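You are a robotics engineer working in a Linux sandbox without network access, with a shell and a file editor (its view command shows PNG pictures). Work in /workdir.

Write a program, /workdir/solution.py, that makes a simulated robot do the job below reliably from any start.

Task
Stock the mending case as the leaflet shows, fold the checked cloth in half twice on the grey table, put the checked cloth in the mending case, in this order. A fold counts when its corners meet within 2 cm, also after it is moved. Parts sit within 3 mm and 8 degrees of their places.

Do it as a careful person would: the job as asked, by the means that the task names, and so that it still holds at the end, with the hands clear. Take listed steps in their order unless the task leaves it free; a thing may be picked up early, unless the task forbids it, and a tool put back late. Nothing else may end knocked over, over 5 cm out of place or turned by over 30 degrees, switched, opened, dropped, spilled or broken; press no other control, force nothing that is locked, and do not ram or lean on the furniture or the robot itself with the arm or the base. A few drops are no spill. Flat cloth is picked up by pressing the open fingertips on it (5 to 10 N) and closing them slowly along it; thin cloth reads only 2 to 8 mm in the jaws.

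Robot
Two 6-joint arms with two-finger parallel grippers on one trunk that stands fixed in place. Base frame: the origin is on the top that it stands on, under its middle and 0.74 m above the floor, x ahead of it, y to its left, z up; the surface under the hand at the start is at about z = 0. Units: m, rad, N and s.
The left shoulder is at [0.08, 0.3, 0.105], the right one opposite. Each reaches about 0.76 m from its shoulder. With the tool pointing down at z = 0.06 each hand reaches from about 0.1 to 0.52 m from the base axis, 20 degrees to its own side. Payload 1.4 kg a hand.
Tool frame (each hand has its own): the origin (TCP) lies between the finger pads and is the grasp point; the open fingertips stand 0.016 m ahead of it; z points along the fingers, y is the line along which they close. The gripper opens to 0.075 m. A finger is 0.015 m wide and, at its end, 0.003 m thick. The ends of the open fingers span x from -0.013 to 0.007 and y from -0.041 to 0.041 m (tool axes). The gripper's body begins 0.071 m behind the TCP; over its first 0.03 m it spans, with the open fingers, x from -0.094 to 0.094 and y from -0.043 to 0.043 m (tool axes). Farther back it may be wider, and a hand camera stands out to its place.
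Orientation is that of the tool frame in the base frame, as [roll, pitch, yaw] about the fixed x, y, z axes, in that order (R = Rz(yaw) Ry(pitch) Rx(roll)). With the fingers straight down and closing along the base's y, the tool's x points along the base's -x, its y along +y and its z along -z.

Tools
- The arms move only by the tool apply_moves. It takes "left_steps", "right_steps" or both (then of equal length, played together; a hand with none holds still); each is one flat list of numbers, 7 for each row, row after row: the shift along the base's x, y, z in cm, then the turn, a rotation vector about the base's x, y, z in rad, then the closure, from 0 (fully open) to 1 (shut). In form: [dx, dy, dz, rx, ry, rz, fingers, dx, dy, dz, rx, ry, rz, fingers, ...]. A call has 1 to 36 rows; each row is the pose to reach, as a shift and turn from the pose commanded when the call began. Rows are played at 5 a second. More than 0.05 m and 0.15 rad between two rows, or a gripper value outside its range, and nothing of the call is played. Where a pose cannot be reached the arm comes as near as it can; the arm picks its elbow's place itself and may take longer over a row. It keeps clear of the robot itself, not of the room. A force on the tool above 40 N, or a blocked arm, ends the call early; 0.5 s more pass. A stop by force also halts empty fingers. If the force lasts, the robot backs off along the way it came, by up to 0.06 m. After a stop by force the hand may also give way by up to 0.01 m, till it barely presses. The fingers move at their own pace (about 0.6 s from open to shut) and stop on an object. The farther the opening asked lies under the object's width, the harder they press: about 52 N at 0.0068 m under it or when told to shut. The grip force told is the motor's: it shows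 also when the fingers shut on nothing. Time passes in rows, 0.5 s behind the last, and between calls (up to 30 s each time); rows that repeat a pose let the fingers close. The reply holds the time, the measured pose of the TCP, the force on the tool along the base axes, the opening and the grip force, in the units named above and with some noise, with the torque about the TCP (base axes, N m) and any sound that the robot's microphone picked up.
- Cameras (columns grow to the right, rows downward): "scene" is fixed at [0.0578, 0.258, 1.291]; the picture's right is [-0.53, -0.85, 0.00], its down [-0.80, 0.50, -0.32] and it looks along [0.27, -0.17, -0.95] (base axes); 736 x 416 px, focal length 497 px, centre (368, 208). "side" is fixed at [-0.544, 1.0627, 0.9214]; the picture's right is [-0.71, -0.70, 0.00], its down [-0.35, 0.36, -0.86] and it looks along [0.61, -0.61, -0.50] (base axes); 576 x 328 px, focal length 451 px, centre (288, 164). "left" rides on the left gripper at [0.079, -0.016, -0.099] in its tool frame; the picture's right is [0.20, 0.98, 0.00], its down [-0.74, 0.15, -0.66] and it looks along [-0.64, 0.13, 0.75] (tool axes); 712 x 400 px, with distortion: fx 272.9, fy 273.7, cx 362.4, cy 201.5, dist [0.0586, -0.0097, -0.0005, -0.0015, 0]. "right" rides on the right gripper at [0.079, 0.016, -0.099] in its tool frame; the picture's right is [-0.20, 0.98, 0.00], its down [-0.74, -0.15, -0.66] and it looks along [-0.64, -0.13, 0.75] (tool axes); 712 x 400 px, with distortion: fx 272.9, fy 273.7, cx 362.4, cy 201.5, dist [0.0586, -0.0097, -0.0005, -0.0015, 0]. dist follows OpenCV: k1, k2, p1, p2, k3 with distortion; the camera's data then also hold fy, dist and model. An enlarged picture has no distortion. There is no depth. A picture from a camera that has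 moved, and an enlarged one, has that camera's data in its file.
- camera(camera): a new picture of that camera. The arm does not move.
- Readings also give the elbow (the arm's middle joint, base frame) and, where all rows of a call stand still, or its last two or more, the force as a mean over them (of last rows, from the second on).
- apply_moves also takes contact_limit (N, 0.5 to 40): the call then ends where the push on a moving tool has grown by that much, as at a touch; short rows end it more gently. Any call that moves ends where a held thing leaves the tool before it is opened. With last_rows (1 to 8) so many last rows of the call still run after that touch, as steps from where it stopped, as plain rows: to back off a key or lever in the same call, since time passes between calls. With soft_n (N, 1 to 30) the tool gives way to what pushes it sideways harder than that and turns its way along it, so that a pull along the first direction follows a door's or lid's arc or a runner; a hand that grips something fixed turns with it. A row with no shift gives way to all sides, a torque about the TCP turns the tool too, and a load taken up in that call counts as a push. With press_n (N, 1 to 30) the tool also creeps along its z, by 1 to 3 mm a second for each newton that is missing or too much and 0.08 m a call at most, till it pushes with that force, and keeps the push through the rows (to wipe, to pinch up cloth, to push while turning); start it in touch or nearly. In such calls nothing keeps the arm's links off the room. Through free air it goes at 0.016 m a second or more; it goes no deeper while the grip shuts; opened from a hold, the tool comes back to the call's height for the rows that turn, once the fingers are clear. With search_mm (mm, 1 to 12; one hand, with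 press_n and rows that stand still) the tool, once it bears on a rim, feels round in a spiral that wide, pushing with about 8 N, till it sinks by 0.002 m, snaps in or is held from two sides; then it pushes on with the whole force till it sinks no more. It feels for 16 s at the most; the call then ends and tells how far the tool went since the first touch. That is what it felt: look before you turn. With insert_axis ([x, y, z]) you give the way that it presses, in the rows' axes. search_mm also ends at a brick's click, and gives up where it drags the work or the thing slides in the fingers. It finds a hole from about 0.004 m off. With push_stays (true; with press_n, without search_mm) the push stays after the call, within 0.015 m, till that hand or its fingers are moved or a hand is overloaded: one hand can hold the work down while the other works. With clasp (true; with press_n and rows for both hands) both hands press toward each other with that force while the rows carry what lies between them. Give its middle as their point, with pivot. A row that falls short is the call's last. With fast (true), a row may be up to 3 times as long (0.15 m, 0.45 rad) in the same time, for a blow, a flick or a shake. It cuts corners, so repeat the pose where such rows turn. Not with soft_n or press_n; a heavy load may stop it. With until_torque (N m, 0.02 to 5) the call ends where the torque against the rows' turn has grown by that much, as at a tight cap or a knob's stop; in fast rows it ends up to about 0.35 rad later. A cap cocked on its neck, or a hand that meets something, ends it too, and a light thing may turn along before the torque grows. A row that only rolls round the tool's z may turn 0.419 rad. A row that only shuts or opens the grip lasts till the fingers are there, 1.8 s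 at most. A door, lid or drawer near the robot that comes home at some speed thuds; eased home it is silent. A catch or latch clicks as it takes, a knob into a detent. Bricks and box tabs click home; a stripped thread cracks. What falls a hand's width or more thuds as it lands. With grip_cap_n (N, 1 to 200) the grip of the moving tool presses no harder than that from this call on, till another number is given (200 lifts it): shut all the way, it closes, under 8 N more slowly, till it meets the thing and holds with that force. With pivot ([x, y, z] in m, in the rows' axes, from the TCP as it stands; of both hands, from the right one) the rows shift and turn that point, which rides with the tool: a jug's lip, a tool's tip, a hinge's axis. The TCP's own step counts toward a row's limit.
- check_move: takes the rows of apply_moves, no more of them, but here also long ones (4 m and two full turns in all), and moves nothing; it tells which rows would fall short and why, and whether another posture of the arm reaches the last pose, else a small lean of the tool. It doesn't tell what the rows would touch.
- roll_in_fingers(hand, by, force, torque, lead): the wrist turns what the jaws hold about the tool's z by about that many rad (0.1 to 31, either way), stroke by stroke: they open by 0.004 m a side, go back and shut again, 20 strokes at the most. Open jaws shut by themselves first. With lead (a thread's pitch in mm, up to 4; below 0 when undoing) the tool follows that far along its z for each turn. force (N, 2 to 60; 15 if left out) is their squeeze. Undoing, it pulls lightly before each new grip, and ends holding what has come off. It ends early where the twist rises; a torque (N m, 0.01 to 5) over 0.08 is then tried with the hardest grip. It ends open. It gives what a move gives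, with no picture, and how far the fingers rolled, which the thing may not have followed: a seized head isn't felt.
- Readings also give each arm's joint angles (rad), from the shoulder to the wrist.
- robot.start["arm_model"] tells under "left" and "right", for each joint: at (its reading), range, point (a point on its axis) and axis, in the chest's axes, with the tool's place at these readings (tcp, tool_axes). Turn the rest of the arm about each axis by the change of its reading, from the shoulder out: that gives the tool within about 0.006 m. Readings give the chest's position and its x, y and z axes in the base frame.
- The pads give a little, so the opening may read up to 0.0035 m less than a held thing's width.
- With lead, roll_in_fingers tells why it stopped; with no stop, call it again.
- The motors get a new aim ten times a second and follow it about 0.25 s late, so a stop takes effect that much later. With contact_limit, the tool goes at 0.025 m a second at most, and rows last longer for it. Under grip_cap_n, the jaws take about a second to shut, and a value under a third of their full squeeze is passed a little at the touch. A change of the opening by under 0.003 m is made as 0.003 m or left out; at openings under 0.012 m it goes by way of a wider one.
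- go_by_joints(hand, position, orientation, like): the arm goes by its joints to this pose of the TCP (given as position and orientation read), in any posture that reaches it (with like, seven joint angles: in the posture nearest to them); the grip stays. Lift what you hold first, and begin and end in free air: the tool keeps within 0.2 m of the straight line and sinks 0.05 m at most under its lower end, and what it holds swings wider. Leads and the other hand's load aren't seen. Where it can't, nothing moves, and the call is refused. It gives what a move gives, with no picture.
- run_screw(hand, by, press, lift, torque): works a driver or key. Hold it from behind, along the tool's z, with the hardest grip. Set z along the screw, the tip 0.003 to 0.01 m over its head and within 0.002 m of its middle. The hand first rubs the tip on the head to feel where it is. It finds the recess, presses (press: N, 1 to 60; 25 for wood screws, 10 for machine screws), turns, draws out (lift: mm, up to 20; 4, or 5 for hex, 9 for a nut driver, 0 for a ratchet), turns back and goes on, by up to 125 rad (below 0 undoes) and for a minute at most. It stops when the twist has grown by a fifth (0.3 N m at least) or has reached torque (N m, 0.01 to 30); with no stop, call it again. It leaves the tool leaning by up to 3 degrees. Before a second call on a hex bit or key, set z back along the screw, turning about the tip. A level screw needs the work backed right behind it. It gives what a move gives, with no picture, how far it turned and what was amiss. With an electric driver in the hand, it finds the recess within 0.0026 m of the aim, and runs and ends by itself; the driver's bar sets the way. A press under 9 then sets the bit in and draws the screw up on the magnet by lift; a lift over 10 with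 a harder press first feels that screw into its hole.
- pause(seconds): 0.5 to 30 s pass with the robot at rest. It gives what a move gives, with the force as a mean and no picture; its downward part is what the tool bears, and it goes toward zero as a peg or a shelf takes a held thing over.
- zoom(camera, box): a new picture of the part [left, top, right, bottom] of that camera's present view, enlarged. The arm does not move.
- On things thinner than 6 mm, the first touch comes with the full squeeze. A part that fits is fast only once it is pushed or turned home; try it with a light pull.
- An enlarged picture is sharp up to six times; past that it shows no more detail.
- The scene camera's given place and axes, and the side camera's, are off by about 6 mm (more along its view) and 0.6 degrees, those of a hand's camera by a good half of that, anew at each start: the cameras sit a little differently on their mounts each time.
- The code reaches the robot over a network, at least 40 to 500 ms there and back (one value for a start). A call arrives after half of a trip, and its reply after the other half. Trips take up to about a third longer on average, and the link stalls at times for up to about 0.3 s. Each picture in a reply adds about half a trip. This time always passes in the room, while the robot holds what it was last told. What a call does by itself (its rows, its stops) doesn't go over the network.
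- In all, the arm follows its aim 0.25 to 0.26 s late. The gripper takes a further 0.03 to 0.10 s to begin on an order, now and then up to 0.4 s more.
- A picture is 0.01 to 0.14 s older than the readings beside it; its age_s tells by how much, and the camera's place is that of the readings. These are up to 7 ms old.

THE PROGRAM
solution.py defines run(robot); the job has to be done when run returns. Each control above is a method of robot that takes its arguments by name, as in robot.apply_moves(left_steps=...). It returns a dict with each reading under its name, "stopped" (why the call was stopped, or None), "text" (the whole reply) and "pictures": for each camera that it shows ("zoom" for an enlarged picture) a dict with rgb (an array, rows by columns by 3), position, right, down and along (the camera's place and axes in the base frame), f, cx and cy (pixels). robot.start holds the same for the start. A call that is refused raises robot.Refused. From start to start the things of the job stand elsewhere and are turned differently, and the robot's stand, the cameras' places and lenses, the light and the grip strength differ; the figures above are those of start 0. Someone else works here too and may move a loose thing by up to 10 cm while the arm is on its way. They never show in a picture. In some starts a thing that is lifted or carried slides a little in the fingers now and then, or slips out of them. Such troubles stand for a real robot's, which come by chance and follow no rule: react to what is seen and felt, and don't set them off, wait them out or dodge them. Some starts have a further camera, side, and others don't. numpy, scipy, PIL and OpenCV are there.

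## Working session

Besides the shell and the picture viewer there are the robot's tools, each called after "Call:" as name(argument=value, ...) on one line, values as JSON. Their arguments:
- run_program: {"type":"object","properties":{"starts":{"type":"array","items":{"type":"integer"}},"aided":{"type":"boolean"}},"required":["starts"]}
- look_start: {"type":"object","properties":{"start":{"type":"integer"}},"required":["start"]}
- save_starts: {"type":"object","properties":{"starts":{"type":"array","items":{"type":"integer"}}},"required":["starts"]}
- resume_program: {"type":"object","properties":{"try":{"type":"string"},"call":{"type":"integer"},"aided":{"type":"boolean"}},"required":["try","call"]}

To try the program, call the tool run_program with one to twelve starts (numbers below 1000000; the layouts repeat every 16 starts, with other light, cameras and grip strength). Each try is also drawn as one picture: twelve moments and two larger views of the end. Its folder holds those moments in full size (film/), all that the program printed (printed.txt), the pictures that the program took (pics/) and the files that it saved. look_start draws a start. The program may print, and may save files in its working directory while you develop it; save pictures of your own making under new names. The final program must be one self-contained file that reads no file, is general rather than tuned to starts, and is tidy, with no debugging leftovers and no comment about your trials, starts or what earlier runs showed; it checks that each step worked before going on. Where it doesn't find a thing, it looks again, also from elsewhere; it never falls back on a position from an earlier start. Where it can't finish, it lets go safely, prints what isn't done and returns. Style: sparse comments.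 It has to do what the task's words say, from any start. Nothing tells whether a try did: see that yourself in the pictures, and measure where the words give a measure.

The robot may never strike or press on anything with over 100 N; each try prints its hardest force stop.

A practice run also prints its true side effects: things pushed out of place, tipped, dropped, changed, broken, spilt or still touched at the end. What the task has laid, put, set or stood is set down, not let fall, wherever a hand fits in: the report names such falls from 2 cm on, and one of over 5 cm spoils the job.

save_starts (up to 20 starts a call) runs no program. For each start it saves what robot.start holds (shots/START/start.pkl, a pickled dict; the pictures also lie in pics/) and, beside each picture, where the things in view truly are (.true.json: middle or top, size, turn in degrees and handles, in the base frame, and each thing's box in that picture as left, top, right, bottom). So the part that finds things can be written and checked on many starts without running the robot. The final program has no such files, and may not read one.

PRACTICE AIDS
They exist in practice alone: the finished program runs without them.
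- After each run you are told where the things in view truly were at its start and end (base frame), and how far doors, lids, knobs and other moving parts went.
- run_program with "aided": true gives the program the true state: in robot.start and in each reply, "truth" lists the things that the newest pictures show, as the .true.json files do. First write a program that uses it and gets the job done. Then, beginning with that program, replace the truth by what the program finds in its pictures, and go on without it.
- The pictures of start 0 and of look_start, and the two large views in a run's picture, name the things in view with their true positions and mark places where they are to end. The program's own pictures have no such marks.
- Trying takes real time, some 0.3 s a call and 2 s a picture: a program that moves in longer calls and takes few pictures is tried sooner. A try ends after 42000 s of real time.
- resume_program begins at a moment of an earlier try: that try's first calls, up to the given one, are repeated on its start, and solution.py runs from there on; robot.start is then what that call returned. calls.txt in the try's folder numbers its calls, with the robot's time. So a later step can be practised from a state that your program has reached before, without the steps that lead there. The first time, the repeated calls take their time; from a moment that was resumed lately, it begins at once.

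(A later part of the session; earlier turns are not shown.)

```bash
cd /workdir && cat x/full.py && cat src/dev_hooks.py && cat t80.py && cat lg
```

```text
T.update(now=1)


import pickle, time, sys, traceback
np.set_printoptions(precision=4, suppress=True, linewidth=250)
D = dict(n=0, clock=0, truth=[], log=None, views=None, nv=0, all={})
def dev(*a, level=1):
    if D['log'] is None: D['log'] = open('log.txt', 'w')
    def f(x):
        if isinstance(x, (np.ndarray, float, np.floating)): return np.round(np.asarray(x, float), 1 if np.nanmax(np.abs(x), initial=0) > 3.2 else 4)
        return x
    if level <= 2: print(f"{D['n']} {D['clock']:.0f}s", ' ' * (level - 1) * 3, *map(f, a), file=D['log'], flush=True)
def keep(view, camera):
    if D['views'] is None: D['views'] = open('views.pkl', 'wb')
    rig = camera.rig; arm = getattr(rig, camera.name) if camera.name != 'scene' else None
    who = [f.name for f in traceback.extract_stack()[-7:-2] if f.name not in ('look', 'take')]
    view.number = D['nv']; D['nv'] += 1
    pickle.dump(dict(n=D['n'], camera=camera.name, focal=view.focal, centre=view.centre, frame=view.frame, cast=view.cast, screens=view.screens, truth=D['truth'], who=who,
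                     case=rig.room.case, table=rig.room.table, leaflet=rig.room.leaflet, tool=arm and arm.tool, mount=arm and arm.mount, gap=arm and arm.gap, read=arm and arm.read_joints(),
                     held=arm and arm.held and (arm.held.name, arm.held.foot, arm.held.axis), parts=[(p.name, p.foot, p.axis, p.known) for p in rig.room.parts]), D['views']); D['views'].flush()
    dev('view', view.number, camera.name, who[-1], level=2)
def note_call(rig, control, arguments, reply):
    D['n'] += 1; D['clock'] = reply.get('clock', D['clock'])
    if control in ('zoom', 'camera'): D['truth'] = reply.get('truth', []); rig.room.case is not None and true_corners(rig)
    if control == 'apply_moves':
        extra = [l for l in reply['text'].split('\n') if not l.startswith(('left_', 'right_', 'clock', 'chest', 'truth')) and 'joints allow' not in l]
        opts = {k: v for k, v in arguments.items() if 'steps' not in k}
        for h in ('left', 'right'):
            if h + '_steps' in arguments:
                dev('move', h[0], len(arguments[h + '_steps']) // 7, opts or '', place(getattr(rig, h).tool) * 1000, 'F', reply[h + '_contact_force'], 'gap', reply[h + '_finger_gap'], reply[h + '_finger_force'], *extra, level=1 if extra and not opts else 2)
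def save_state(obj, rig, tag):
    robot, rig.robot = rig.robot, None
    def plain(o, memo={}):
        return o
    class P(pickle.Pickler):
        def persistent_id(self, o):
            return o.__name__ if isinstance(o, type) and globals().get(o.__name__) is o and o.__module__ == Rig.__module__ else None
    with open(f'state_{tag}.pkl', 'wb') as f: P(f).dump(obj)
    rig.robot = robot; dev('STATE', tag)
def load_state(data):
    import io
    class U(pickle.Unpickler):
        def persistent_load(self, name): return globals()[name]
    return U(io.BytesIO(data)).load()
def resume(robot):
    robot.start = {**robot.start, **robot.pause(seconds=.5)} if 'left_position' not in robot.start else robot.start
    st = min(map(load_state, globals().get('STATES') or [STATE]), key=lambda s: sum(norm(np.array(getattr(s, 'rig', s).reading[k]) - robot.start[k]) for k in ('left_position', 'right_position')) + .01 * abs(getattr(s, 'rig', s).reading['clock'] - robot.start['clock'])); rig = getattr(st, 'rig', st); rig.robot = robot; rig.call('pause', seconds=.5)
    for a in rig.arms:
        a.opening = a.gap if a.read('finger_force') < 3 else 0
        if norm(place(a.aim) - place(a.read_pose)) > .012: a.retake_aim()
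    return st, rig
def dev_cloth(tag):
    for c in D['truth']:
        if c['name'] == 'checked cloth':
            C = np.array(c['own_corners']) * 1000; d = np.sort(norm(C[:, None] - C)[np.triu_indices(4, 1)]); d = d[d < 120]
            show = lambda v: ','.join(str(int(round(x))) for x in v)
            if len(d) == 2:
                text = ' '.join(f'{i}{j}:{show(C[j, :2] - C[i, :2])} z{show(C[[i, j], 2])}' for i in range(4) for j in range(i + 1, 4) if norm(C[i] - C[j]) < 120)
            elif len(d) == 6: text = f'@{show(C[:, :2].mean(0))} ' + ' '.join(f'{i}:{show(C[i] - C[0])}' for i in (3, 2, 1))
            else: text = ' '.join(map(show, C))
            dev('cloth', tag, '|', text, '| max', int(d.max(initial=0)), c['top_z'], c['lies_open'])
def true_corners(rig):
    for c in D['truth']:
        if c['name'] == 'mending case' and 'top' in c: D['tcase'] = np.array([c['top'][0] - .18, c['top'][1], 0])
    for c in D['truth']:
        if c['name'] == 'checked cloth' and 'tcase' in D: return apply(rig.room.case, np.array(c['own_corners']) - D['tcase'])
def dev_corner(arm, corner):
    C = true_corners(arm.rig)
    if corner is None: dev('corner', arm.side, None)
    elif C is not None:
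        e = (C - corner) * 1000; dev('corner', arm.side[0], traceback.extract_stack()[-3].name, *[f'{i}:{x[0]:.0f},{x[1]:.0f},{x[2]:.0f}' for i, x in enumerate(e) if norm(x) < 45])
def dev_held(arms):
    C = true_corners(arms[0].rig)
    if C is not None: dev('held', *[f'{a.side[0]}{i}:{x[0]:.0f},{x[1]:.0f},{x[2]:.0f}' for a in arms for i, x in enumerate(apply(inverse(a.tool), C) * 1000) if norm(x) < 70], 'gaps', *[a.gap * 1000 for a in arms])
def dev_now(rig, tag):
    if T.get('now'): rig.call('camera', camera='scene'); C = true_corners(rig); dev('now', tag, *[f'{x[0]:.0f},{x[1]:.0f},{x[2]:.0f}' for x in C * 1000], '|', *[f'{x[0]:.0f},{x[1]:.0f},{x[2]:.0f}' for a in rig.arms for x in [tip(a.tool) * 1000]])
def dev_room(arm, tools):
    if not T.get('room'): return
    j = backward(arm.root, np.array(tools)); hand = np.vstack([finger_balls(arm.gap), HAND_BALLS * arm.mirror]); sets = (*LINK_BALLS, hand)
    pts = np.concatenate([apply(f, b[:, :3]) for f, b in zip(links(arm.root, j), sets)], 1)
    d = arm.room.distance(pts) - np.vstack(sets)[:, 3]; own = self_clearance(arm.side, j, hand).min(); m = np.minimum(j - LOWER, UPPER - j).min()
    if d.min() < .012 or own < .012 or m < .02: dev('TIGHT', arm.side[0], [f.name for f in traceback.extract_stack()[-6:-2]], round(d.min() * 1000), pts.reshape(-1, 3)[d.argmin()].round(2), 'own', round(own * 1000), 'range', round(m, 2))
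def virtual_parts(rig):
    rig.room.parts = [Part(n, apply(rig.room.case, [*SEATS[n][:2], SEATS[n][3]])) for n in ORDER]
def dev_look(arms):
    if T.get('look'): [arm.look() for arm in arms]
def dev_drop(st):
    arm = st.arm; name = arm.held.name
    if name not in T.get('drop', {}): return
    share = T['drop'].pop(name); x, y, top, bottom = SEATS[name]
    def follow(tools, *a, **k):
        del arm.follow; arm.follow(tools[:max(1, int(share * len(tools)))])
    arm.follow = follow
    try: arm.go_to_any(shifted(st.standing_poses(st.seat(name))[0], (top - bottom + .016) * Z))
    except Trouble: arm.__dict__.pop('follow', 0)
    if T.get('tilt'):
        for lean in (.7, .5, .3):
            t = shifted(arm.goal @ pose(0 * Z, rot(-lean * Y)), .005 * Z)
            if arm.clearance([t], held=arm.held)[0] > .003: arm.glide(t); break
    arm.follow([arm.goal] * 4, [arm.held.shape.width + .02] * 4); arm.opening = 0
    dev('DROP', arm.held.moved(arm.tool)); arm.opening = arm.gap; raise Trouble('dropped')
Arm.halted = False
def dev_step(fold):
    fold.rig.look(fold.corners[fold.rig.right] + grid([-.06, .19], [-.05, .2], [0])); [arm.look() for arm in fold.arms]
def dev_top(rig, outline, corner, score, margins):
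    C = true_corners(rig); f = lambda v: ','.join('%d' % round(x * 1000) for x in v)
    if C is None: return dev('G s%.2f' % score, 'm', f(margins))
    R = (C - C[1:3].mean(0)) @ outline[:3, :3]
    dev('G', f'0:{f(R[0])} 3:{f(R[3])}', 'M%.0f' % (norm(C[:, None] - C).max() * 1000), 's%.2f' % score, 'e' + f(((corner - C[0]) @ outline[:3, :3])[:2]), 'm' + f(margins))
import sys
from devlib import *
run=sys.argv[1]; want=[int(x) for x in sys.argv[2:]]
V=runviews(run)
ims=[]
for n in want:
    v=min(V,key=lambda v:abs(v['n']-n)); vv=load(v)
    im=bgr(vv); im=cv2.resize(im,(560,315)); cv2.putText(im,f"{v['n']} {v['camera']} {v['who'][-1]}",(5,18),0,.55,(0,255,255),1); ims.append(im)
while len(ims)%3: ims.append(0*ims[0])
cv2.imwrite('v/a.png',np.vstack([np.hstack(ims[i:i+3]) for i in range(0,len(ims),3)]))
#!/bin/bash
# lg RUN [pattern] : level-1 log lines
grep -v "^[0-9]* [0-9]*s     " /workdir/runs/$1/log.txt | tr -s ' ' | sed 's/\[ /[/g' | grep -E "${2:-.}" | cut -c1-${W:-200}
```

View /workdir/runs/162_start308/pics/000_scene.png

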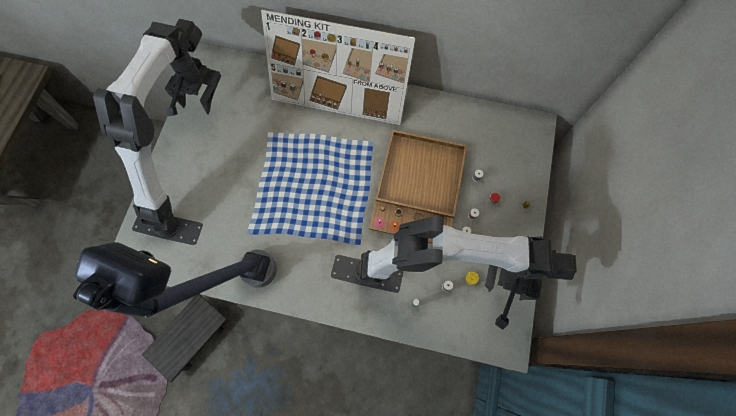

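```bash
cd /workdir && python3 build.py x/full.py && cat src/4_parts.py
```

```text
2545 lines


# --------------------------------------------------------------- the parts

NEAR, FAR, FLANK = range(3)
ALWAYS, TOP_SEEN, TOP_HIDDEN, FOOT_SEEN = range(4)
REVERSIBLE = (*THREADS, 'tape measure')
OFF_YELLOW = np.array([0, -.27, 1])


class Shape:
    """A round part: its outline and coloured patches as a camera sees them (sizes given in mm)."""

    def __init__(self, radius, height, width, reach, arcs, flanks, patches, flank_step=0):
        self.radius, self.height, self.width, self.reach = np.array([radius, height, width, reach]) / 1e3
        rows = [(r, z, share, kind, when, 0, *np.ones(3) * step) for r, z, kind, when, step in arcs
                for share in np.linspace(-.88, .88, 4 + int(r))]
        rows += [(r, z, side, FLANK, ALWAYS, (r1 - r0) / (z1 - z0), *np.ones(3) * side * flank_step)
                 for r0, z0, r1, z1 in flanks for r, z in np.linspace([r0, z0], [r1, z1], 3 + int((z1 - z0) / 3))
                 for side in (1, -1)]
        self.edge = np.array(rows) / np.r_[1e3, 1e3, np.ones(7)]
        self.args = arcs, flanks, patches  #D
        self.colours = [colour for colour, *_ in patches]
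        self.patch = np.array([(r / 1e3, z / 1e3, share, kind, when, 0, i)
                               for i, (_, r, heights, kind, when) in enumerate(patches)
                               for z in heights for share in (-.55, 0, .55)])

    def resting_height(self, axes):
        """How high the middle lies above the lowest point."""
        return abs(axes[..., 2:]) * self.height / 2 + norm(flat(axes))[..., None] * self.radius

    def lay_out(self, rows, foot, axis, eye):
        """Points, tangents and visibility of rows for each guess of foot and axis."""
        foot, axis = foot[:, None], axis[:, None]
        r, z, share, kind, when, slope = rows.T[:6]
        above = ((eye - foot) * axis).sum(-1)
        aside = eye - foot - above[..., None] * axis
        limit = np.arccos(np.minimum(r / norm(aside), 1))
        angle = np.where(kind == FAR, PI + share * (PI - limit), share * limit)[..., None]
        facing = unit(aside)
        sideways = np.cross(axis, facing)
        cosine, sine = np.cos(angle), np.sin(angle)
        out = cosine * facing + sine * sideways
        tangents = np.where((kind == FLANK)[:, None], axis + slope[:, None] * out,
                            cosine * sideways - sine * facing)
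        top = above > self.height + .1 * norm(aside)
        shown = ((when == ALWAYS) | (when == TOP_SEEN) & top | (when == TOP_HIDDEN) & ~top
                 | (when == FOOT_SEEN) & (above < 0))
        return foot + r[:, None] * out + z[:, None] * axis, tangents, shown


def spool(thread):
    return Shape(12.6, 34, 24.5, 14,
                 [(12.25, 33.85, FAR, TOP_SEEN, 0), (11.95, 33.9, NEAR, TOP_SEEN, 1),
                  (12, 33.9, NEAR, TOP_HIDDEN, 0), (3.3, 34, NEAR, TOP_SEEN, 1), (3.3, 34, FAR, TOP_SEEN, 1),
                  (12.5, 31.7, NEAR, ALWAYS, -1), (11.4, 2.9, NEAR, ALWAYS, 1),
                  (12.6, 1.9, NEAR, ALWAYS, 0), (12.2, 0, FAR, FOOT_SEEN, 0)],
                 [(11.6, 6, 11.7, 26)],
                 [(thread, 11.7, (7, 14, 21), NEAR, ALWAYS), ('white', 8.5, (34,), FAR, TOP_SEEN)])


SHAPES = {thread: spool(thread) for thread in THREADS}
SHAPES['pin pot'] = Shape(
    14.6, 26, 29, 12,
    [(14.5, 25.3, FAR, TOP_SEEN, 0), (13.55, 26.1, NEAR, TOP_SEEN, 1), (13.6, 26, NEAR, TOP_HIDDEN, 0),
     (14.55, 18.15, NEAR, ALWAYS, 0), (13.85, 1, NEAR, ALWAYS, 0), (13.5, .3, FAR, FOOT_SEEN, 0)],
    [(13.95, 3, 14.05, 14), (14.6, 20, 14.6, 24)],
    [('red', 14.5, (22,), NEAR, ALWAYS), ('red', 10, (26,), FAR, TOP_SEEN),
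     ('clear', 14, (5, 11), NEAR, ALWAYS)])
SHAPES['tape measure'] = Shape(
    18, 16, 36, 8.5,
    [(17.75, 15.6, FAR, TOP_SEEN, OFF_YELLOW), (16.85, 16.1, NEAR, TOP_SEEN, 1), (17.2, 16, NEAR, TOP_HIDDEN, 0),
     (17.75, .9, NEAR, ALWAYS, OFF_YELLOW), (17.5, .3, FAR, FOOT_SEEN, 0)],
    [(17.95, 2, 17.95, 14)],
    [('yellow', 18, (4, 11), NEAR, ALWAYS), ('yellow', 13, (16,), FAR, TOP_SEEN)], OFF_YELLOW)
SHAPES['thimble'] = Shape(
    9.1, 22, 17, 12,
    [(9, .3, NEAR, ALWAYS, 0), (9, .2, FAR, FOOT_SEEN, 0), (5, 22.3, FAR, TOP_SEEN, 0),
     (4.95, 22.3, NEAR, ALWAYS, 0)],
    [(8.65, 4, 8.2, 15)],
    [('gold', 8.3, (4, 10, 16), NEAR, ALWAYS), ('gold', 3, (22,), FAR, TOP_SEEN)])
SHAPES['needle tube'] = Shape(
    8.1, 61.5, 16, 30,
    [(6.5, 61.6, FAR, TOP_SEEN, 0), (6.55, 61.6, NEAR, TOP_SEEN, 1), (6.6, 61.6, NEAR, TOP_HIDDEN, 0),
     (8, 42.15, NEAR, ALWAYS, -1), (7.6, 0, NEAR, ALWAYS, 0), (7.45, 0, FAR, FOOT_SEEN, 0)],
    [(7.85, 3, 8, 40), (8.05, 45, 8.05, 58)],
    [('green', 7.9, (6, 17, 28, 38), NEAR, ALWAYS), ('clear', 8, (49, 56), NEAR, ALWAYS)])


class Part:
    """A part with the middle of its foot and its axis."""

    def __init__(self, name, foot, axis=Z, merit=1.):
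        self.name, self.shape, self.foot, self.axis, self.merit = name, SHAPES[name], foot, axis, merit
        self.known = False
    def __repr__(self): return f'{self.name}{np.round(self.foot * 1000, 1)}{np.round(self.axis, 2)}{self.merit:.2f}'  #D

    @property
    def middle(self):
        return self.foot + self.axis * self.shape.height / 2

    @property
    def upright(self):
        return self.axis[2] > .97

    def righted(self, up):
        """A part that is alike at both ends is taken to stand on the lower one."""
        if self.name in REVERSIBLE and self.axis @ up < 0:
            return Part(self.name, 2 * self.middle - self.foot, -self.axis, self.merit)
        return self

    def moved(self, frame):
        return Part(self.name, apply(frame, self.foot), frame[:3, :3] @ self.axis, self.merit)

    def distance(self, points):
        return rod_distance(points, self.foot, self.axis, self.shape.radius, self.shape.height)

    def balls(self):
        """Small balls round the part's side."""
        side = unit(np.cross(self.axis, X if abs(self.axis[0]) < .7 else Y))
        rim = ring(0 * Z, self.shape.radius - .002, 8)[0][:, :2] @ [side, np.cross(self.axis, side)]
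        return np.array([[*self.foot + self.axis * height + out, .002] for out in rim
                         for height in np.linspace(.002, self.shape.height - .002, 3)])

    def hides(self, points, eye):
        rays = points[:, None] + unit(eye - points)[:, None] * np.arange(0, .13, .003)[:, None]
        return self.distance(rays).min(1) < .002

    def outline(self, eye):
        points, tangents, shown = self.shape.lay_out(self.shape.edge, self.foot[None], self.axis[None], eye)
        return points[0], tangents[0], shown[0]


def colour_merit(view, shape, feet, axes):
    points, _, shown = shape.lay_out(shape.patch, feet, axes, view.eye)
    pixels = view.project(points)
    merit = 1.
    for i, colour in enumerate(shape.colours):
        group = shape.patch[:, 6] == i
        share = (lookup(view.colour(colour) * view.free, pixels[:, group])).mean(1)
        merit = merit * np.where(shown[:, group].any(1), .3 + .7 * share if i else share, .85)
    return merit


def part_merit(view, shape, feet, axes):
    points, tangents, shown = shape.lay_out(shape.edge[::2], feet, axes, view.eye)
    agreement, in_view = alignment(view, points, tangents)
    outline = (agreement * (shown & in_view)).sum(1) / shown.sum(1)
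    return outline * np.sqrt(colour_merit(view, shape, feet, axes))


def best_guess(view, name, feet, axes):
    axes = np.broadcast_to(axes, feet.shape)
    merit = part_merit(view, SHAPES[name], feet, axes)
    best = merit.argmax()
    return Part(name, feet[best], axes[best], merit[best])


def find_standing(view, name, spots, tries=5):
    """Upright parts of this kind near any of the spots."""
    shape = SHAPES[name]
    merit = colour_merit(view, shape, spots, np.broadcast_to(Z, spots.shape))
    merit *= view.shows(view.project(spots + shape.height / 2 * Z))
    if name in THREADS:
        light = np.log(view.soft.mean(2) + 10)
        tops = spots + shape.height * Z
        rim = lookup(light, view.project(tops[:, None] + ring(0 * Z, .008, 6)[0]))
        merit *= np.clip(.15 + 4 * (rim.min(1) - lookup(light, view.project(tops))), .05, 1)
    found = []
    while len(found) < tries and merit.max() > .03:
        spot = spots[merit.argmax()]
        merit[norm(spots - spot) < .012] = 0
        found.append(best_guess(view, name, spot + grid(span(.005, .001), span(.005, .001), [0]), Z))
    return [part for part in found if part.merit > .2]


def find_fallen(view, name, spots, tries=8):
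    """Parts of this kind that lie, or stand on their head, near any of the spots."""
    shape = SHAPES[name]
    coarse = view.reduced(600 / np.median(view.scale(spots)))
    pixels = coarse.project(spots + shape.radius * Z)
    spots = spots[coarse.shows(pixels) & (lookup(blur(coarse.colour(shape.colours[0]), 5), pixels) > .05)]
    if not len(spots):
        return []
    axes = np.vstack([ring(0 * Z, 1, 24)[0], -Z])
    feet = spots + (shape.resting_height(axes) * Z - axes * shape.height / 2)[:, None]
    merit = np.array([part_merit(coarse, shape, *np.broadcast_arrays(*guesses)) for guesses in zip(feet, axes)])
    found = []
    for _ in range(tries):
        i, j = np.unravel_index(merit.argmax(), merit.shape)
        merit[np.ix_(axes @ axes[i] > .7, norm(spots - spots[j]) < .008)] = -1
        found.append(closed_in(view, Part(name, feet[i, j], axes[i]), .002).righted(Z))
    return [part for part in found if part.axis[2] < .985]


def closed_in(view, part, doubt):
    """The best guess near a part that may lie at any angle."""
    random = np.random.default_rng(0)
    guesses = random.normal(np.r_[part.middle, part.axis], [doubt, doubt, .001, .15, .15, .15], (2500, 6))
    for _ in range(7):
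        axes = unit(guesses[:, 3:])
        feet = guesses[:, :3] - axes * part.shape.height / 2
        best = guesses[np.argsort(-part_merit(view, part.shape, feet, axes))[:25]]
        guesses = random.multivariate_normal(best.mean(0), 1.3 * np.cov(best.T), 400)
    return best_guess(view, part.name, feet, axes)


def thread_of(view, spool):
    """The colour of a spool's thread, judged against the grey round it."""
    rows = grid([.0117], np.linspace(.007, .025, 6), span(.75, .15), [NEAR], [ALWAYS], [0])
    points = spool.shape.lay_out(rows, spool.foot[None], spool.axis[None], view.eye)[0][0]
    seen = np.median(tint(lookup(view.soft, view.project(points))), 0) - tint(grey_of(view.rgb)) + TABLE_TINT
    return min(THREADS, key=lambda thread: norm(seen - COLOURS[thread][:2]))


def fit_part(view, part, depth_doubt, tilt_doubt, reach=.002):
    """The part fitted to its edges, with the share of them that fit as its merit."""
    ray = unit(part.middle - view.eye)

    def changed(change):
        axis = unit(part.axis + np.cross(change[3:], part.axis))
        return Part(part.name, part.middle + change[:3] - axis * part.shape.height / 2, axis)

    change = np.zeros(6)
    for reach in (reach, .0015, .0008, .0005):
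        points, tangents, shown = changed(change).outline(view.eye)
        found, pixels, across = view.edges(points[shown], tangents[shown], reach, part.shape.edge[shown, 6:])
        noise = max(.5, reach * view.scale(part.middle) / 4)
        used = np.flatnonzero(shown)[found]

        def misses(change):
            miss = ((view.project(changed(change).outline(view.eye)[0][used]) - pixels) * across).sum(1)
            return np.r_[np.sign(miss) * np.sqrt(np.log1p((miss / noise) ** 2)),
                         change[:3] / .02, change[:3] @ ray / depth_doubt, change[3:] / tilt_doubt]
        fit = least_squares(misses, change, x_scale=[.001] * 3 + [.03] * 3, max_nfev=15)
        change = fit.x
    fitted = changed(change)
    fitted.merit = (abs(fit.fun[:-7]) < 1.2).sum() / max(view.shows(view.project(points[shown])).sum(), .6 * shown.sum())
    return fitted


def distinct(parts):
    """The best of the guesses that share a place."""
    kept = []
    for part in sorted(parts, key=lambda part: -part.merit):
        if all(norm(part.middle - other.middle) > .017 for other in kept):
            kept.append(part)
    return kept
```

Call:
run_program(starts=[308,309,310,312,315], aided=true)

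```text
start 308: the program ran to its end; ended at 934 s after 681 calls; force stops 0; side effects: none; picture: runs/163_start308/film.png
truly, at the start (base frame, m): cotton spool middle [0.238, -0.55, 0.017], turned -22.0 degrees; cotton spool middle [0.297, -0.564, 0.017], turned -26.0 degrees; cotton spool middle [0.179, -0.671, 0.017], turned -90.0 degrees; cotton spool middle [0.074, -0.525, 0.017], turned -172.0 degrees; cotton spool middle [0.421, -0.557, 0.017], turned 168.0 degrees; pin pot middle [0.36, -0.617, 0.013], turned -133.0 degrees; thimble middle [0.366, -0.712, 0.011], turned -142.0 degrees; needle tube middle [0.007, -0.447, 0.031], turned -57.0 degrees; tape measure middle [0.113, -0.59, 0.008], turned 7.0 degrees; checked cloth middle [0.284, -0.082, 0.001], its own corners [[0.092, 0.068, 0.002], [0.136, -0.263, 0.001], [0.466, -0.226, 0.001], [0.423, 0.105, 0.001]], 100% lying open; grey table top [0.298, -0.17, 0.0], turned -90.0 degrees; mending case top [0.391, -0.392, 0.005], turned -90.0 degrees; mending case middle [0.348, -0.392, 0.017], turned -90.0 degrees; mending kit leaflet middle [0.611, -0.083, 0.143], turned -89.0 degrees
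truly, at the end (base frame, m): cotton spool middle [0.212, -0.302, 0.028], turned 109.0 degrees; cotton spool middle [0.211, -0.347, 0.028], turned -63.0 degrees; cotton spool middle [0.211, -0.392, 0.028], turned -65.0 degrees; cotton spool middle [0.211, -0.437, 0.028], turned 179.0 degrees; cotton spool middle [0.211, -0.481, 0.028], turned 179.0 degrees; pin pot middle [0.253, -0.408, 0.018], turned -86.0 degrees; thimble middle [0.253, -0.303, 0.022], turned -113.0 degrees; needle tube middle [0.253, -0.35, 0.036], turned 55.0 degrees; tape measure middle [0.253, -0.477, 0.013], turned -70.0 degrees; checked cloth middle [0.398, -0.392, 0.01], its own corners [[0.325, -0.316, 0.023], [0.318, -0.311, 0.006], [0.326, -0.304, 0.007], [0.329, -0.31, 0.017]], 28% lying open; grey table top [0.298, -0.17, 0.0], turned -90.0 degrees; mending case top [0.391, -0.392, 0.005], turned -90.0 degrees; mending kit leaflet middle [0.611, -0.083, 0.143], turned -89.0 degrees; mending case middle [0.348, -0.392, 0.017], turned -90.0 degrees
Done.

start 309: the program ran to its end; ended at 1188 s after 712 calls; force stops 0; side effects: none; picture: runs/163_start309/film.png
truly, at the start (base frame, m): cotton spool middle [0.391, -0.34, 0.017], turned 119.0 degrees; cotton spool middle [0.42, -0.41, 0.017], turned 96.0 degrees; cotton spool middle [0.271, -0.38, 0.017], turned 52.0 degrees; cotton spool middle [0.318, -0.478, 0.017], turned -21.0 degrees; cotton spool middle [0.153, -0.262, 0.017], turned 86.0 degrees; pin pot middle [0.335, -0.321, 0.013], turned 126.0 degrees; thimble middle [0.583, -0.333, 0.011], turned 71.0 degrees; needle tube middle [0.445, -0.316, 0.031], turned 153.0 degrees; tape measure middle [0.223, -0.44, 0.008], turned 131.0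 degrees; checked cloth middle [0.365, 0.21, 0.001], its own corners [[0.146, 0.317, 0.002], [0.257, 0.003, 0.001], [0.572, 0.107, 0.001], [0.461, 0.422, 0.001]], 100% lying open; grey table top [0.348, 0.08, 0.0], turned -90.0 degrees; mending case top [0.441, -0.142, 0.005], turned -90.0 degrees; mending case middle [0.398, -0.142, 0.017], turned -90.0 degrees; mending kit leaflet middle [0.662, 0.301, 0.143], turned -94.0 degrees
truly, at the end (base frame, m): cotton spool middle [0.261, -0.051, 0.028], turned -154.0 degrees; cotton spool middle [0.261, -0.097, 0.028], turned -180.0 degrees; cotton spool middle [0.261, -0.141, 0.028], turned 61.0 degrees; cotton spool middle [0.261, -0.187, 0.028], turned -36.0 degrees; cotton spool middle [0.261, -0.231, 0.028], turned 118.0 degrees; pin pot middle [0.302, -0.158, 0.018], turned 132.0 degrees; thimble middle [0.303, -0.051, 0.022], turned 114.0 degrees; needle tube middle [0.303, -0.1, 0.036], turned -165.0 degrees; tape measure middle [0.302, -0.225, 0.013], turned -175.0 degrees; checked cloth middle [0.442, -0.147, 0.01], its own corners [[0.359, -0.077, 0.018], [0.359, -0.069, 0.007], [0.366, -0.064, 0.007], [0.366, -0.069, 0.014]], 27% lying open; grey table top [0.348, 0.08, 0.0], turned -90.0 degrees; mending case top [0.441, -0.142, 0.005], turned -90.0 degrees; mending case middle [0.398, -0.142, 0.017], turned -90.0 degrees
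Done.

start 310: the program ran to its end; ended at 1083 s after 792 calls; force stops 0; side effects: none; picture: runs/163_start310/film.png
truly, at the start (base frame, m): cotton spool middle [0.381, -0.362, 0.017], turned -148.0 degrees; cotton spool middle [0.199, -0.219, 0.017], turned 176.0 degrees; cotton spool middle [0.358, -0.48, 0.017], turned -150.0 degrees; cotton spool middle [0.137, -0.377, 0.017], turned 28.0 degrees; cotton spool middle [0.444, -0.449, 0.017], turned 179.0 degrees; pin pot middle [0.237, -0.303, 0.013], turned 19.0 degrees; thimble middle [0.129, -0.243, 0.011], turned -41.0 degrees; needle tube middle [0.496, -0.3, 0.031], turned -67.0 degrees; tape measure middle [0.555, -0.318, 0.008], turned -37.0 degrees; checked cloth middle [0.4, 0.235, 0.001], its own corners [[0.222, 0.401, 0.002], [0.237, 0.067, 0.001], [0.569, 0.076, 0.001], [0.554, 0.409, 0.001]], 100% lying open; grey table top [0.348, 0.08, 0.0], turned -90.0 degrees; mending case top [0.441, -0.142, 0.005], turned -90.0 degrees; mending case middle [0.398, -0.142, 0.017], turned -90.0 degrees; mending kit leaflet middle [0.666, 0.253, 0.143], turned -89.0 degrees
truly, at the end (base frame, m): cotton spool middle [0.261, -0.052, 0.028], turned -57.0 degrees; cotton spool middle [0.261, -0.097, 0.028], turned -120.0 degrees; cotton spool middle [0.26, -0.142, 0.028], turned -169.0 degrees; cotton spool middle [0.261, -0.187, 0.028], turned 43.0 degrees; cotton spool middle [0.261, -0.232, 0.028], turned -141.0 degrees; pin pot middle [0.302, -0.158, 0.018], turned 51.0 degrees; thimble middle [0.303, -0.051, 0.022], turned 95.0 degrees; needle tube middle [0.303, -0.1, 0.036], turned -26.0 degrees; tape measure middle [0.302, -0.225, 0.013], turned 158.0 degrees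; checked cloth middle [0.453, -0.153, 0.01], its own corners [[0.376, -0.077, 0.015], [0.38, -0.063, 0.007], [0.386, -0.063, 0.008], [0.384, -0.074, 0.012]], 27% lying open; grey table top [0.348, 0.08, 0.0], turned -90.0 degrees; mending case top [0.441, -0.142, 0.005], turned -90.0 degrees; mending kit leaflet middle [0.666, 0.253, 0.143], turned -89.0 degrees
Done.

start 312: the program ran to its end; ended at 951 s after 700 calls; force stops 0; side effects: none; picture: runs/163_start312/film.png
truly, at the start (base frame, m): cotton spool middle [0.224, -0.436, 0.017], turned 161.0 degrees; cotton spool middle [0.141, -0.548, 0.017], turned 29.0 degrees; cotton spool middle [0.245, -0.538, 0.017], turned 99.0 degrees; cotton spool middle [0.599, -0.375, 0.017], turned 159.0 degrees; cotton spool middle [0.349, -0.529, 0.017], turned -36.0 degrees; pin pot middle [0.399, -0.422, 0.013], turned 82.0 degrees; thimble middle [0.494, -0.403, 0.011], turned -43.0 degrees; needle tube middle [0.197, -0.478, 0.031], turned 24.0 degrees; tape measure middle [0.031, -0.447, 0.008], turned 172.0 degrees; checked cloth middle [0.335, 0.129, 0.001], its own corners [[0.145, 0.28, 0.002], [0.186, -0.051, 0.001], [0.516, -0.016, 0.001], [0.475, 0.315, 0.001]], 100% lying open; grey table top [0.298, -0.02, 0.0], turned -90.0 degrees; mending case top [0.391, -0.242, 0.005], turned -90.0 degrees; mending kit leaflet middle [0.611, 0.156, 0.143], turned -86.0 degrees; mending case middle [0.348, -0.242, 0.017], turned -90.0 degrees
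truly, at the end (base frame, m): cotton spool middle [0.21, -0.152, 0.028], turned -80.0 degrees; cotton spool middle [0.211, -0.197, 0.028], turned 108.0 degrees; cotton spool middle [0.212, -0.242, 0.028], turned 144.0 degrees; cotton spool middle [0.211, -0.287, 0.028], turned 93.0 degrees; cotton spool middle [0.211, -0.332, 0.028], turned 37.0 degrees; pin pot middle [0.251, -0.258, 0.018], turned 105.0 degrees; thimble middle [0.254, -0.152, 0.022], turned -12.0 degrees; needle tube middle [0.252, -0.2, 0.036], turned 110.0 degrees; tape measure middle [0.252, -0.326, 0.013], turned -98.0 degrees; checked cloth middle [0.411, -0.251, 0.01], its own corners [[0.337, -0.17, 0.018], [0.339, -0.168, 0.006], [0.346, -0.159, 0.006], [0.34, -0.165, 0.013]], 27% lying open; grey table top [0.298, -0.02, 0.0], turned -90.0 degrees; mending case top [0.391, -0.242, 0.005], turned -90.0 degrees; mending kit leaflet middle [0.611, 0.156, 0.143], turned -86.0 degrees
Done.

start 315: the program ran to its end; ended at 1094 s after 667 calls; force stops 0; side effects: none; picture: runs/163_start315/film.png
truly, at the start (base frame, m): cotton spool middle [0.531, -0.618, 0.017], turned 7.0 degrees; cotton spool middle [0.054, -0.442, 0.017], turned -139.0 degrees; cotton spool middle [0.25, -0.578, 0.017], turned -179.0 degrees; cotton spool middle [0.106, -0.578, 0.017], turned 72.0 degrees; cotton spool middle [0.043, -0.569, 0.017], turned -162.0 degrees; pin pot middle [0.345, -0.66, 0.013], turned -10.0 degrees; thimble middle [0.105, -0.484, 0.011], turned 62.0 degrees; needle tube middle [0.322, -0.599, 0.031], turned 141.0 degrees; tape measure middle [0.41, -0.603, 0.008], turned 149.0 degrees; checked cloth middle [0.322, -0.073, 0.001], its own corners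 [[0.147, 0.096, 0.002], [0.156, -0.238, 0.001], [0.489, -0.235, 0.001], [0.479, 0.099, 0.001]], 100% lying open; grey table top [0.298, -0.17, 0.0], turned -90.0 degrees; mending case top [0.391, -0.392, 0.005], turned -90.0 degrees; mending case middle [0.348, -0.392, 0.017], turned -90.0 degrees; mending kit leaflet middle [0.611, -0.036, 0.143], turned -88.0 degrees
truly, at the end (base frame, m): cotton spool middle [0.211, -0.302, 0.028], turned -34.0 degrees; cotton spool middle [0.211, -0.347, 0.028], turned 53.0 degrees; cotton spool middle [0.211, -0.392, 0.028], turned -173.0 degrees; cotton spool middle [0.211, -0.438, 0.028], turned 65.0 degrees; cotton spool middle [0.212, -0.482, 0.028], turned -85.0 degrees; pin pot middle [0.252, -0.408, 0.018], turned 35.0 degrees; thimble middle [0.254, -0.302, 0.022], turned 153.0 degrees; needle tube middle [0.253, -0.35, 0.036], turned 176.0 degrees; tape measure middle [0.252, -0.477, 0.013], turned 113.0 degrees; checked cloth middle [0.412, -0.402, 0.01], its own corners [[0.342, -0.318, 0.019], [0.339, -0.32, 0.006], [0.341, -0.313, 0.007], [0.343, -0.315, 0.015]], 26% lying open; grey table top [0.298, -0.17, 0.0], turned -90.0 degrees; mending case top [0.391, -0.392, 0.005], turned -90.0 degrees; mending case middle [0.348, -0.392, 0.017], turned -90.0 degrees
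Done.
```

```bash
cd /workdir && for s in 308 309 310 312 315; do echo == $s; W=170 ./lg 163_start$s "TROUBLE|PECKS|LOST|ASIDE" ; done; W=170 ./lg 163_start308 "noted|inspected"
```

```text
== 308
130 184s PECKS pin pot 1
168 230s PECKS tape measure 1
204 272s PECKS thimble 1
252 334s PECKS needle tube 1
291 380s PECKS teal 1
334 430s PECKS orange 2
368 473s PECKS pink 1
401 513s PECKS grey 1
441 561s PECKS brown 2
== 309
117 202s PECKS pin pot 2
156 260s PECKS tape measure 1
199 323s PECKS thimble 2
245 390s PECKS needle tube 2
281 442s PECKS teal 1
317 497s PECKS orange 1
353 551s PECKS pink 1
389 604s PECKS grey 1
431 669s PECKS brown 2
== 310
125 163s PECKS pin pot 1
164 217s TROUBLE tape measure Trouble('it was not found') [('find', 1492)]
193 261s TROUBLE tape measure Trouble('it is not seen in the fingers') [('pick', 1582), ('check_hold', 1607)]
200 274s ASIDE [0.3361 -0.4076 0. ] lean -0.5886 0.6413
239 326s PECKS tape measure 2
283 378s PECKS thimble 1
326 431s PECKS needle tube 2
366 481s PECKS teal 2
402 522s PECKS orange 1
442 572s PECKS pink 2
478 615s PECKS grey 1
519 668s PECKS brown 2
== 312
117 171s PECKS pin pot 2
150 210s TROUBLE tape measure Trouble('it has turned in the fingers') [('insert', 1655)]
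156 218s ASIDE [0.3448 -0.4126 0. ] lean 0.102 0.142
194 269s PECKS tape measure 2
232 312s PECKS thimble 1
268 354s PECKS needle tube 1
313 405s PECKS teal 1
346 447s PECKS orange 1
380 491s PECKS pink 1
413 531s PECKS grey 1
449 572s PECKS brown 1
== 315
116 198s PECKS pin pot 1
160 263s PECKS tape measure 2
196 315s PECKS thimble 1
239 377s PECKS needle tube 2
285 443s PECKS teal 2
325 506s PECKS orange 1
362 563s PECKS pink 2
399 621s PECKS grey 2
436 675s PECKS brown 2
88 119s noted tape measure[119.9 -588.7 0. ][0. 0. 1.]0.84
88 119s noted grey[186.2 -669.4 0. ][0. 0. 1.]0.75
88 119s noted brown[245.4 -547.9 0. ][0. 0. 1.]0.71
88 119s noted brown[304.3 -560.5 0. ][0. 0. 1.]0.66
88 119s noted grey[79.6 -524.3 0. ][0. 0. 1.]0.64
88 119s noted thimble[372.8 -709.2 0. ][0. 0. 1.]0.63
88 119s noted pin pot[367.7 -614.2 0. ][0. 0. 1.]0.60
89 119s noted grey[427.3 -553.8 0. ][0. 0. 1.]0.81
106 152s inspected pin pot[367.7 -614.2 0. ][0. 0. 1.]0.60 [pin pot[364.7 -615.2 0. ][0. 0. 1.]0.82]
142 196s inspected tape measure[119.9 -588.7 0. ][0. 0. 1.]0.84 [tape measure[115.9 -590.7 0. ][0. 0. 1.]0.91]
180 242s inspected thimble[372.8 -709.2 0. ][0. 0. 1.]0.63 [thimble[371.8 -708.2 0. ][0. 0. 1.]0.76]
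220 290s noted needle tube[13.4 -446.6 0. ][0. 0. 1.]0.77
223 294s inspected needle tube[13.4 -446.6 0. ][0. 0. 1.]0.77 [needle tube[15.4 -448.6 0. ][0. 0. 1.]0.82]
264 346s inspected grey[427.3 -553.8 0. ][0. 0. 1.]0.81 [grey[422.3 -553.8 0. ][0. 0. 1.]0.86]
267 350s inspected grey[186.2 -669.4 0. ][0. 0. 1.]0.75 [teal[183.2 -669.4 0. ][0. 0. 1.]0.79]
303 391s inspected brown[245.4 -547.9 0. ][0. 0. 1.]0.71 [pink[243.4 -547.9 0. ][0. 0. 1.]0.88]
306 393s inspected brown[304.3 -560.5 0. ][0. 0. 1.]0.66 [orange[301.3 -560.5 0. ][0. 0. 1.]0.78]
413 525s inspected grey[79.6 -524.3 0. ][0. 0. 1.]0.64 [brown[78.6 -523.3 0. ][0. 0. 1.]0.84]
```

```bash
cd /workdir && cat devlib.py && cat src/2_vision.py | sed -n 1,140p && cat runs/162_start308/pics/004_zoom.json
```

```text
import glob,pickle,json,sys,time
from mont import mont
def dev(*a,level=1,**k):
    if level<=VERB: print(*[np.round(x,4) if isinstance(x,(np.ndarray,float,np.floating)) else x for x in a])
VERB=1
for f in sorted(glob.glob('/workdir/src/[0-9]*.py')): exec(compile(open(f).read(),f,'exec'))
np.set_printoptions(precision=4,suppress=True,linewidth=200)
def picframe(p): return pose(p['position'],Rotation.from_matrix(np.array([p['right'],p['down'],p['along']]).T).as_matrix())
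def shot(i,name='scene'):
    p=pickle.load(open(f'/workdir/shots/{i}/start.pkl','rb'))['pictures'][name]; rgb=p['rgb']
    if 'dist' in p:
        K=np.array([[p['f'],0,p['cx']-.5],[0,p['fy'],p['cy']-.5],[0,0,1]]); K2=K.copy(); K2[1,1]=p['f']; rgb=cv2.undistort(rgb,K,p['dist'],None,K2)
    return View(rgb,p['f'],(p['cx'],p['cy']),picframe(p),tint(grey_of(rgb))-TABLE_TINT)
def truth(i):
    T={}
    for j in range(i%16,36,16):
      for f in glob.glob(f'/workdir/shots/{j}/pics/*.true.json'):
        for t in json.load(open(f))['things']: T[(t['name'],tuple(t.get('centre',t.get('top'))))]=t
    return list(T.values())
def bgr(v): return np.ascontiguousarray(v.rgb[...,::-1].astype(np.uint8))
def dots(im,uv,col=(0,255,0),r=0):
    for u,v in uv.reshape(-1,2):
        if 0<=u<im.shape[1]-1 and 0<=v<im.shape[0]-1: cv2.circle(im,(int(round(u)),int(round(v))),r,col,-1)
    return im
def truecase(i):
    tr=[t for t in truth(i) if t['name']=='mending case' and 'top' in t][0]['top']; return pose([tr[0]-.18,tr[1],0])
def trueparts(i):
    T=[t for t in json.load(open(f'/workdir/v/parts.json'))[str(i%16)].items()]
    return {k:np.array(v+[0.]) for k,v in T}
def fingers_in_camera(gap,mount=CAMERA):
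    return [apply(inverse(mount),[[x,s*(gap/2+t),z] for x,z in FINGER for t in (0,finger_thickness(z))]) for s in (1,-1)]
def picview(f,cast=None,gap=.075):
    p=json.load(open(f[:-4]+'.json')); rgb=cv2.imread(f)[...,::-1]
    if 'dist' in p:
        K=np.array([[p['f'],0,p['cx']-.5],[0,p['fy'],p['cy']-.5],[0,0,1]]); K2=K.copy(); K2[1,1]=p['f']; rgb=cv2.undistort(rgb,K,np.array(p['dist']),None,K2)
    return View(rgb,p['f'],(p['cx'],p['cy']),picframe(p),tint(grey_of(rgb))-TABLE_TINT if cast is None else cast,fingers_in_camera(gap) if gap is not None else ())

def runviews(run):
    """views of a run: list of dicts with .view loaded lazily"""
    d=glob.glob(f'/workdir/runs/{run}')[0]; out=[]
    with open(d+'/views.pkl','rb') as f:
        while True:
            try: out.append(pickle.load(f))
            except EOFError: break
    fs=sorted(glob.glob(d+'/pics/*_zoom.png'),key=lambda f:int(f.split('/')[-1].split('_')[0]))
    if len(fs)!=len(out): print('pictures',len(fs),'views',len(out))
    for m,f in zip(out[::-1],fs[::-1]): m['file']=f
    return out
def load(m): return View(cv2.imread(m['file'])[...,::-1],m['focal'],m['centre'],m['frame'],m['cast'],m['screens'])
def state(f):
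    import io
    class U(pickle.Unpickler):
        def persistent_load(self, name): return globals()[name]
    return U(open('/workdir/runs/'+f,'rb')).load()


# ---------------------------------------------------------------- pictures

TABLE_TINT = np.array([-.015, -.07])
# log(R/G) and log(B/G) in neutral light, their tolerances, and brightness against the table
COLOURS = {
    'wood': (.26, -.43, .13, .2, .3, 2.5),
    'pink disc': (.6, .16, .2, .16, .3, 2.5),
    'orange disc': (.58, -.7, .16, .28, .3, 2.5),
    'teal disc': (-.65, -.06, .35, .14, .2, 2),
    'brown disc': (.38, -.28, .12, .2, .15, .7),
    'grey disc': (-.02, -.02, .12, .12, .25, 1.3),
    'pink': (.52, .15, .36, .18, .15, 1.8),
    'orange': (.48, -.44, .24, .4, .15, 1.8),
    'teal': (-.52, -.02, .42, .15, .1, 1.5),
    'brown': (.17, -.13, .2, .19, .1, .75),
    'grey': (-.05, 0, .08, .09, .2, .85),
    'red': (1.15, -.15, .6, .28, .1, 2),
    'yellow': (.13, -1.25, .09, .75, .3, 2.5),
    'gold': (.23, -1.15, .13, .6, .15, 1.6),
    'green': (-.62, -.48, .4, .28, .1, 1.5),
    'white': (0, -.06, .13, .17, .9, 5),
    'clear': (0, -.05, .15, .15, .55, 5),
}


def blur(image, sigma):
    return cv2.GaussianBlur(image, (0, 0), sigma)


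def lookup(image, pixels):
    spots = pixels.reshape(-1, 2).astype(np.float32)
    padded = np.vstack([spots, np.zeros((1024 - len(spots) % 1024, 2), np.float32)])
    values = cv2.remap(image, padded.reshape(-1, 1024, 2), None, cv2.INTER_LINEAR,
                       borderMode=cv2.BORDER_REPLICATE)
    return values.reshape(len(padded), -1)[:len(spots)].reshape(pixels.shape[:-1] + image.shape[2:])


def tint(rgb):
    return np.log((rgb[..., ::2] + 3) / (rgb[..., 1:2] + 3))


def grey_of(rgb):
    """The colour of the unsaturated surroundings in a picture."""
    pixels = rgb[::4, ::4].reshape(-1, 3).astype(np.float32)
    dull = pixels[(norm(tint(pixels) - TABLE_TINT) < .27) & (pixels.mean(1) > .8 * pixels.mean())]
    return np.median(dull if len(dull) > 200 else pixels, 0)


class View:
    """A picture without distortion, and where it was taken from."""

    def __init__(self, rgb, focal, centre, frame, cast, screens=()):
        self.rgb, self.focal, self.centre = rgb.astype(np.float32), focal, np.array(centre)
        self.frame, self.cast, self.screens = frame, cast, screens
        self.size = np.array(rgb.shape[1::-1])
        self.soft = blur(self.rgb, .8)
        self.level = grey_of(self.rgb).mean()
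        self.maps = {}
        hidden = np.zeros(rgb.shape[:2], np.uint8)
        for corners in screens:
            hull = cv2.convexHull(self.project(corners, np.eye(4)).round().astype(np.int32))
            cv2.fillConvexPoly(hidden, hull, 1)
        self.free = 1 - cv2.dilate(hidden, np.ones((5, 5))).astype(np.float32)
        self.free[:3] = self.free[-3:] = self.free[:, :3] = self.free[:, -3:] = 0

    @property
    def eye(self):
        return place(self.frame)

    def project(self, points, frame=None):
        frame = self.frame if frame is None else frame
        local = (points - place(frame)) @ frame[:3, :3]
        return self.centre - .5 + self.focal * local[..., :2] / np.maximum(local[..., 2:], .005)

    def ground(self, pixels, height):
        slopes = (pixels + .5 - self.centre) / self.focal
        rays = slopes @ self.frame[:3, :2].T + self.frame[:3, 2]
        return self.eye + rays * (height - self.eye[2]) / np.minimum(rays[..., 2:], -1e-3)

    def shows(self, pixels):
        return lookup(self.free, pixels) > .5

    def scale(self, points):
        """Pixels per metre."""
        return self.focal / np.maximum((points - self.eye) @ self.frame[:3, 2], .03)

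    def reduced(self, factor):
        if factor > .8:
            return self
        rgb = cv2.resize(self.rgb, None, fx=factor, fy=factor, interpolation=cv2.INTER_AREA)
        return View(rgb, self.focal * factor, self.centre * factor, self.frame, self.cast, self.screens)

    @cached_property
    def tints(self):
        return np.moveaxis(tint(self.soft) - self.cast, 2, 0).astype(np.float32)

    @cached_property
    def blueness(self):
        red, blue = self.tints
        return np.clip((blue - red - .06) / .1, 0, 1) * (blue > .03) * (self.soft.mean(2) > .15 * self.level)

    def colour(self, name):
        if name not in self.maps:
            red, blue, red_room, blue_room, dark, bright = COLOURS[name]
            light = np.log(self.soft.mean(2) / self.level + .01)
            off = (((self.tints[0] - red) / red_room) ** 2 + ((self.tints[1] - blue) / blue_room) ** 2
                   + ((light - np.clip(light, np.log(dark), np.log(bright))) / .25) ** 2)
            self.maps[name] = (1 / (1 + off ** 3)).astype(np.float32)
        return self.maps[name]

    @cached_property
    def grain(self):
        """Direction of the colour edges as a doubled angle, fading out where they are weak."""
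        light = np.log(self.soft + 15)
        dx, dy = (cv2.Sobel(light, -1, *order) / 8 for order in ((1, 0), (0, 1)))
        sums = blur(np.dstack([(dx * dx - dy * dy).sum(2), 2 * (dx * dy).sum(2), (dx * dx + dy * dy).sum(2)]), .7)
        return sums[..., :2] / (sums[..., 2:] + .03 ** 2)

    def edges(self, points, tangents, reach, steps=None):
        """The edge nearest to each outline point: which were found, where, and their normals.

        steps holds the expected change of colour across each edge, zero where it is unknown.
        """
        pixels = self.project(points)
        along = unit(self.project(points + 1e-4 * tangents) - pixels)
        across = along[:, ::-1] * [-1, 1]
        reach = np.clip(reach * self.scale(points), 2, 24)[:, None]
        offsets = span(reach.max() + 2, .5)
        spots = pixels[:, None] + across[:, None] * offsets[:, None]
        colours = sum(lookup(self.soft, spots + along[:, None] * k) for k in (-1.5, 0, 1.5)) / 3
        slopes, offsets = colours[:, 2:] - colours[:, :-2], offsets[1:-1]
        power = norm(slopes)
        if steps is not None:
            power = np.where(norm(steps)[:, None] > 0, (slopes * unit(steps)[:, None]).sum(2), power)
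        before, peak, after = power[:, :-2], power[:, 1:-1], power[:, 2:]
        offsets = offsets[1:-1]
        merit = (np.minimum(peak, .12 * self.level) * (peak >= before) * (peak >= after)
                 * np.maximum(1 - .75 * (offsets / reach) ** 2, 0))
{"position": [-0.1413, -0.355, 1.26], "right": [0.2331, -0.9724, 0.0], "down": [-0.9264, -0.2221, -0.3041], "along": [0.2957, 0.0709, -0.9526], "f": 444.5, "cx": 368.0, "cy": 208.0, "age_s": 0.049}
```

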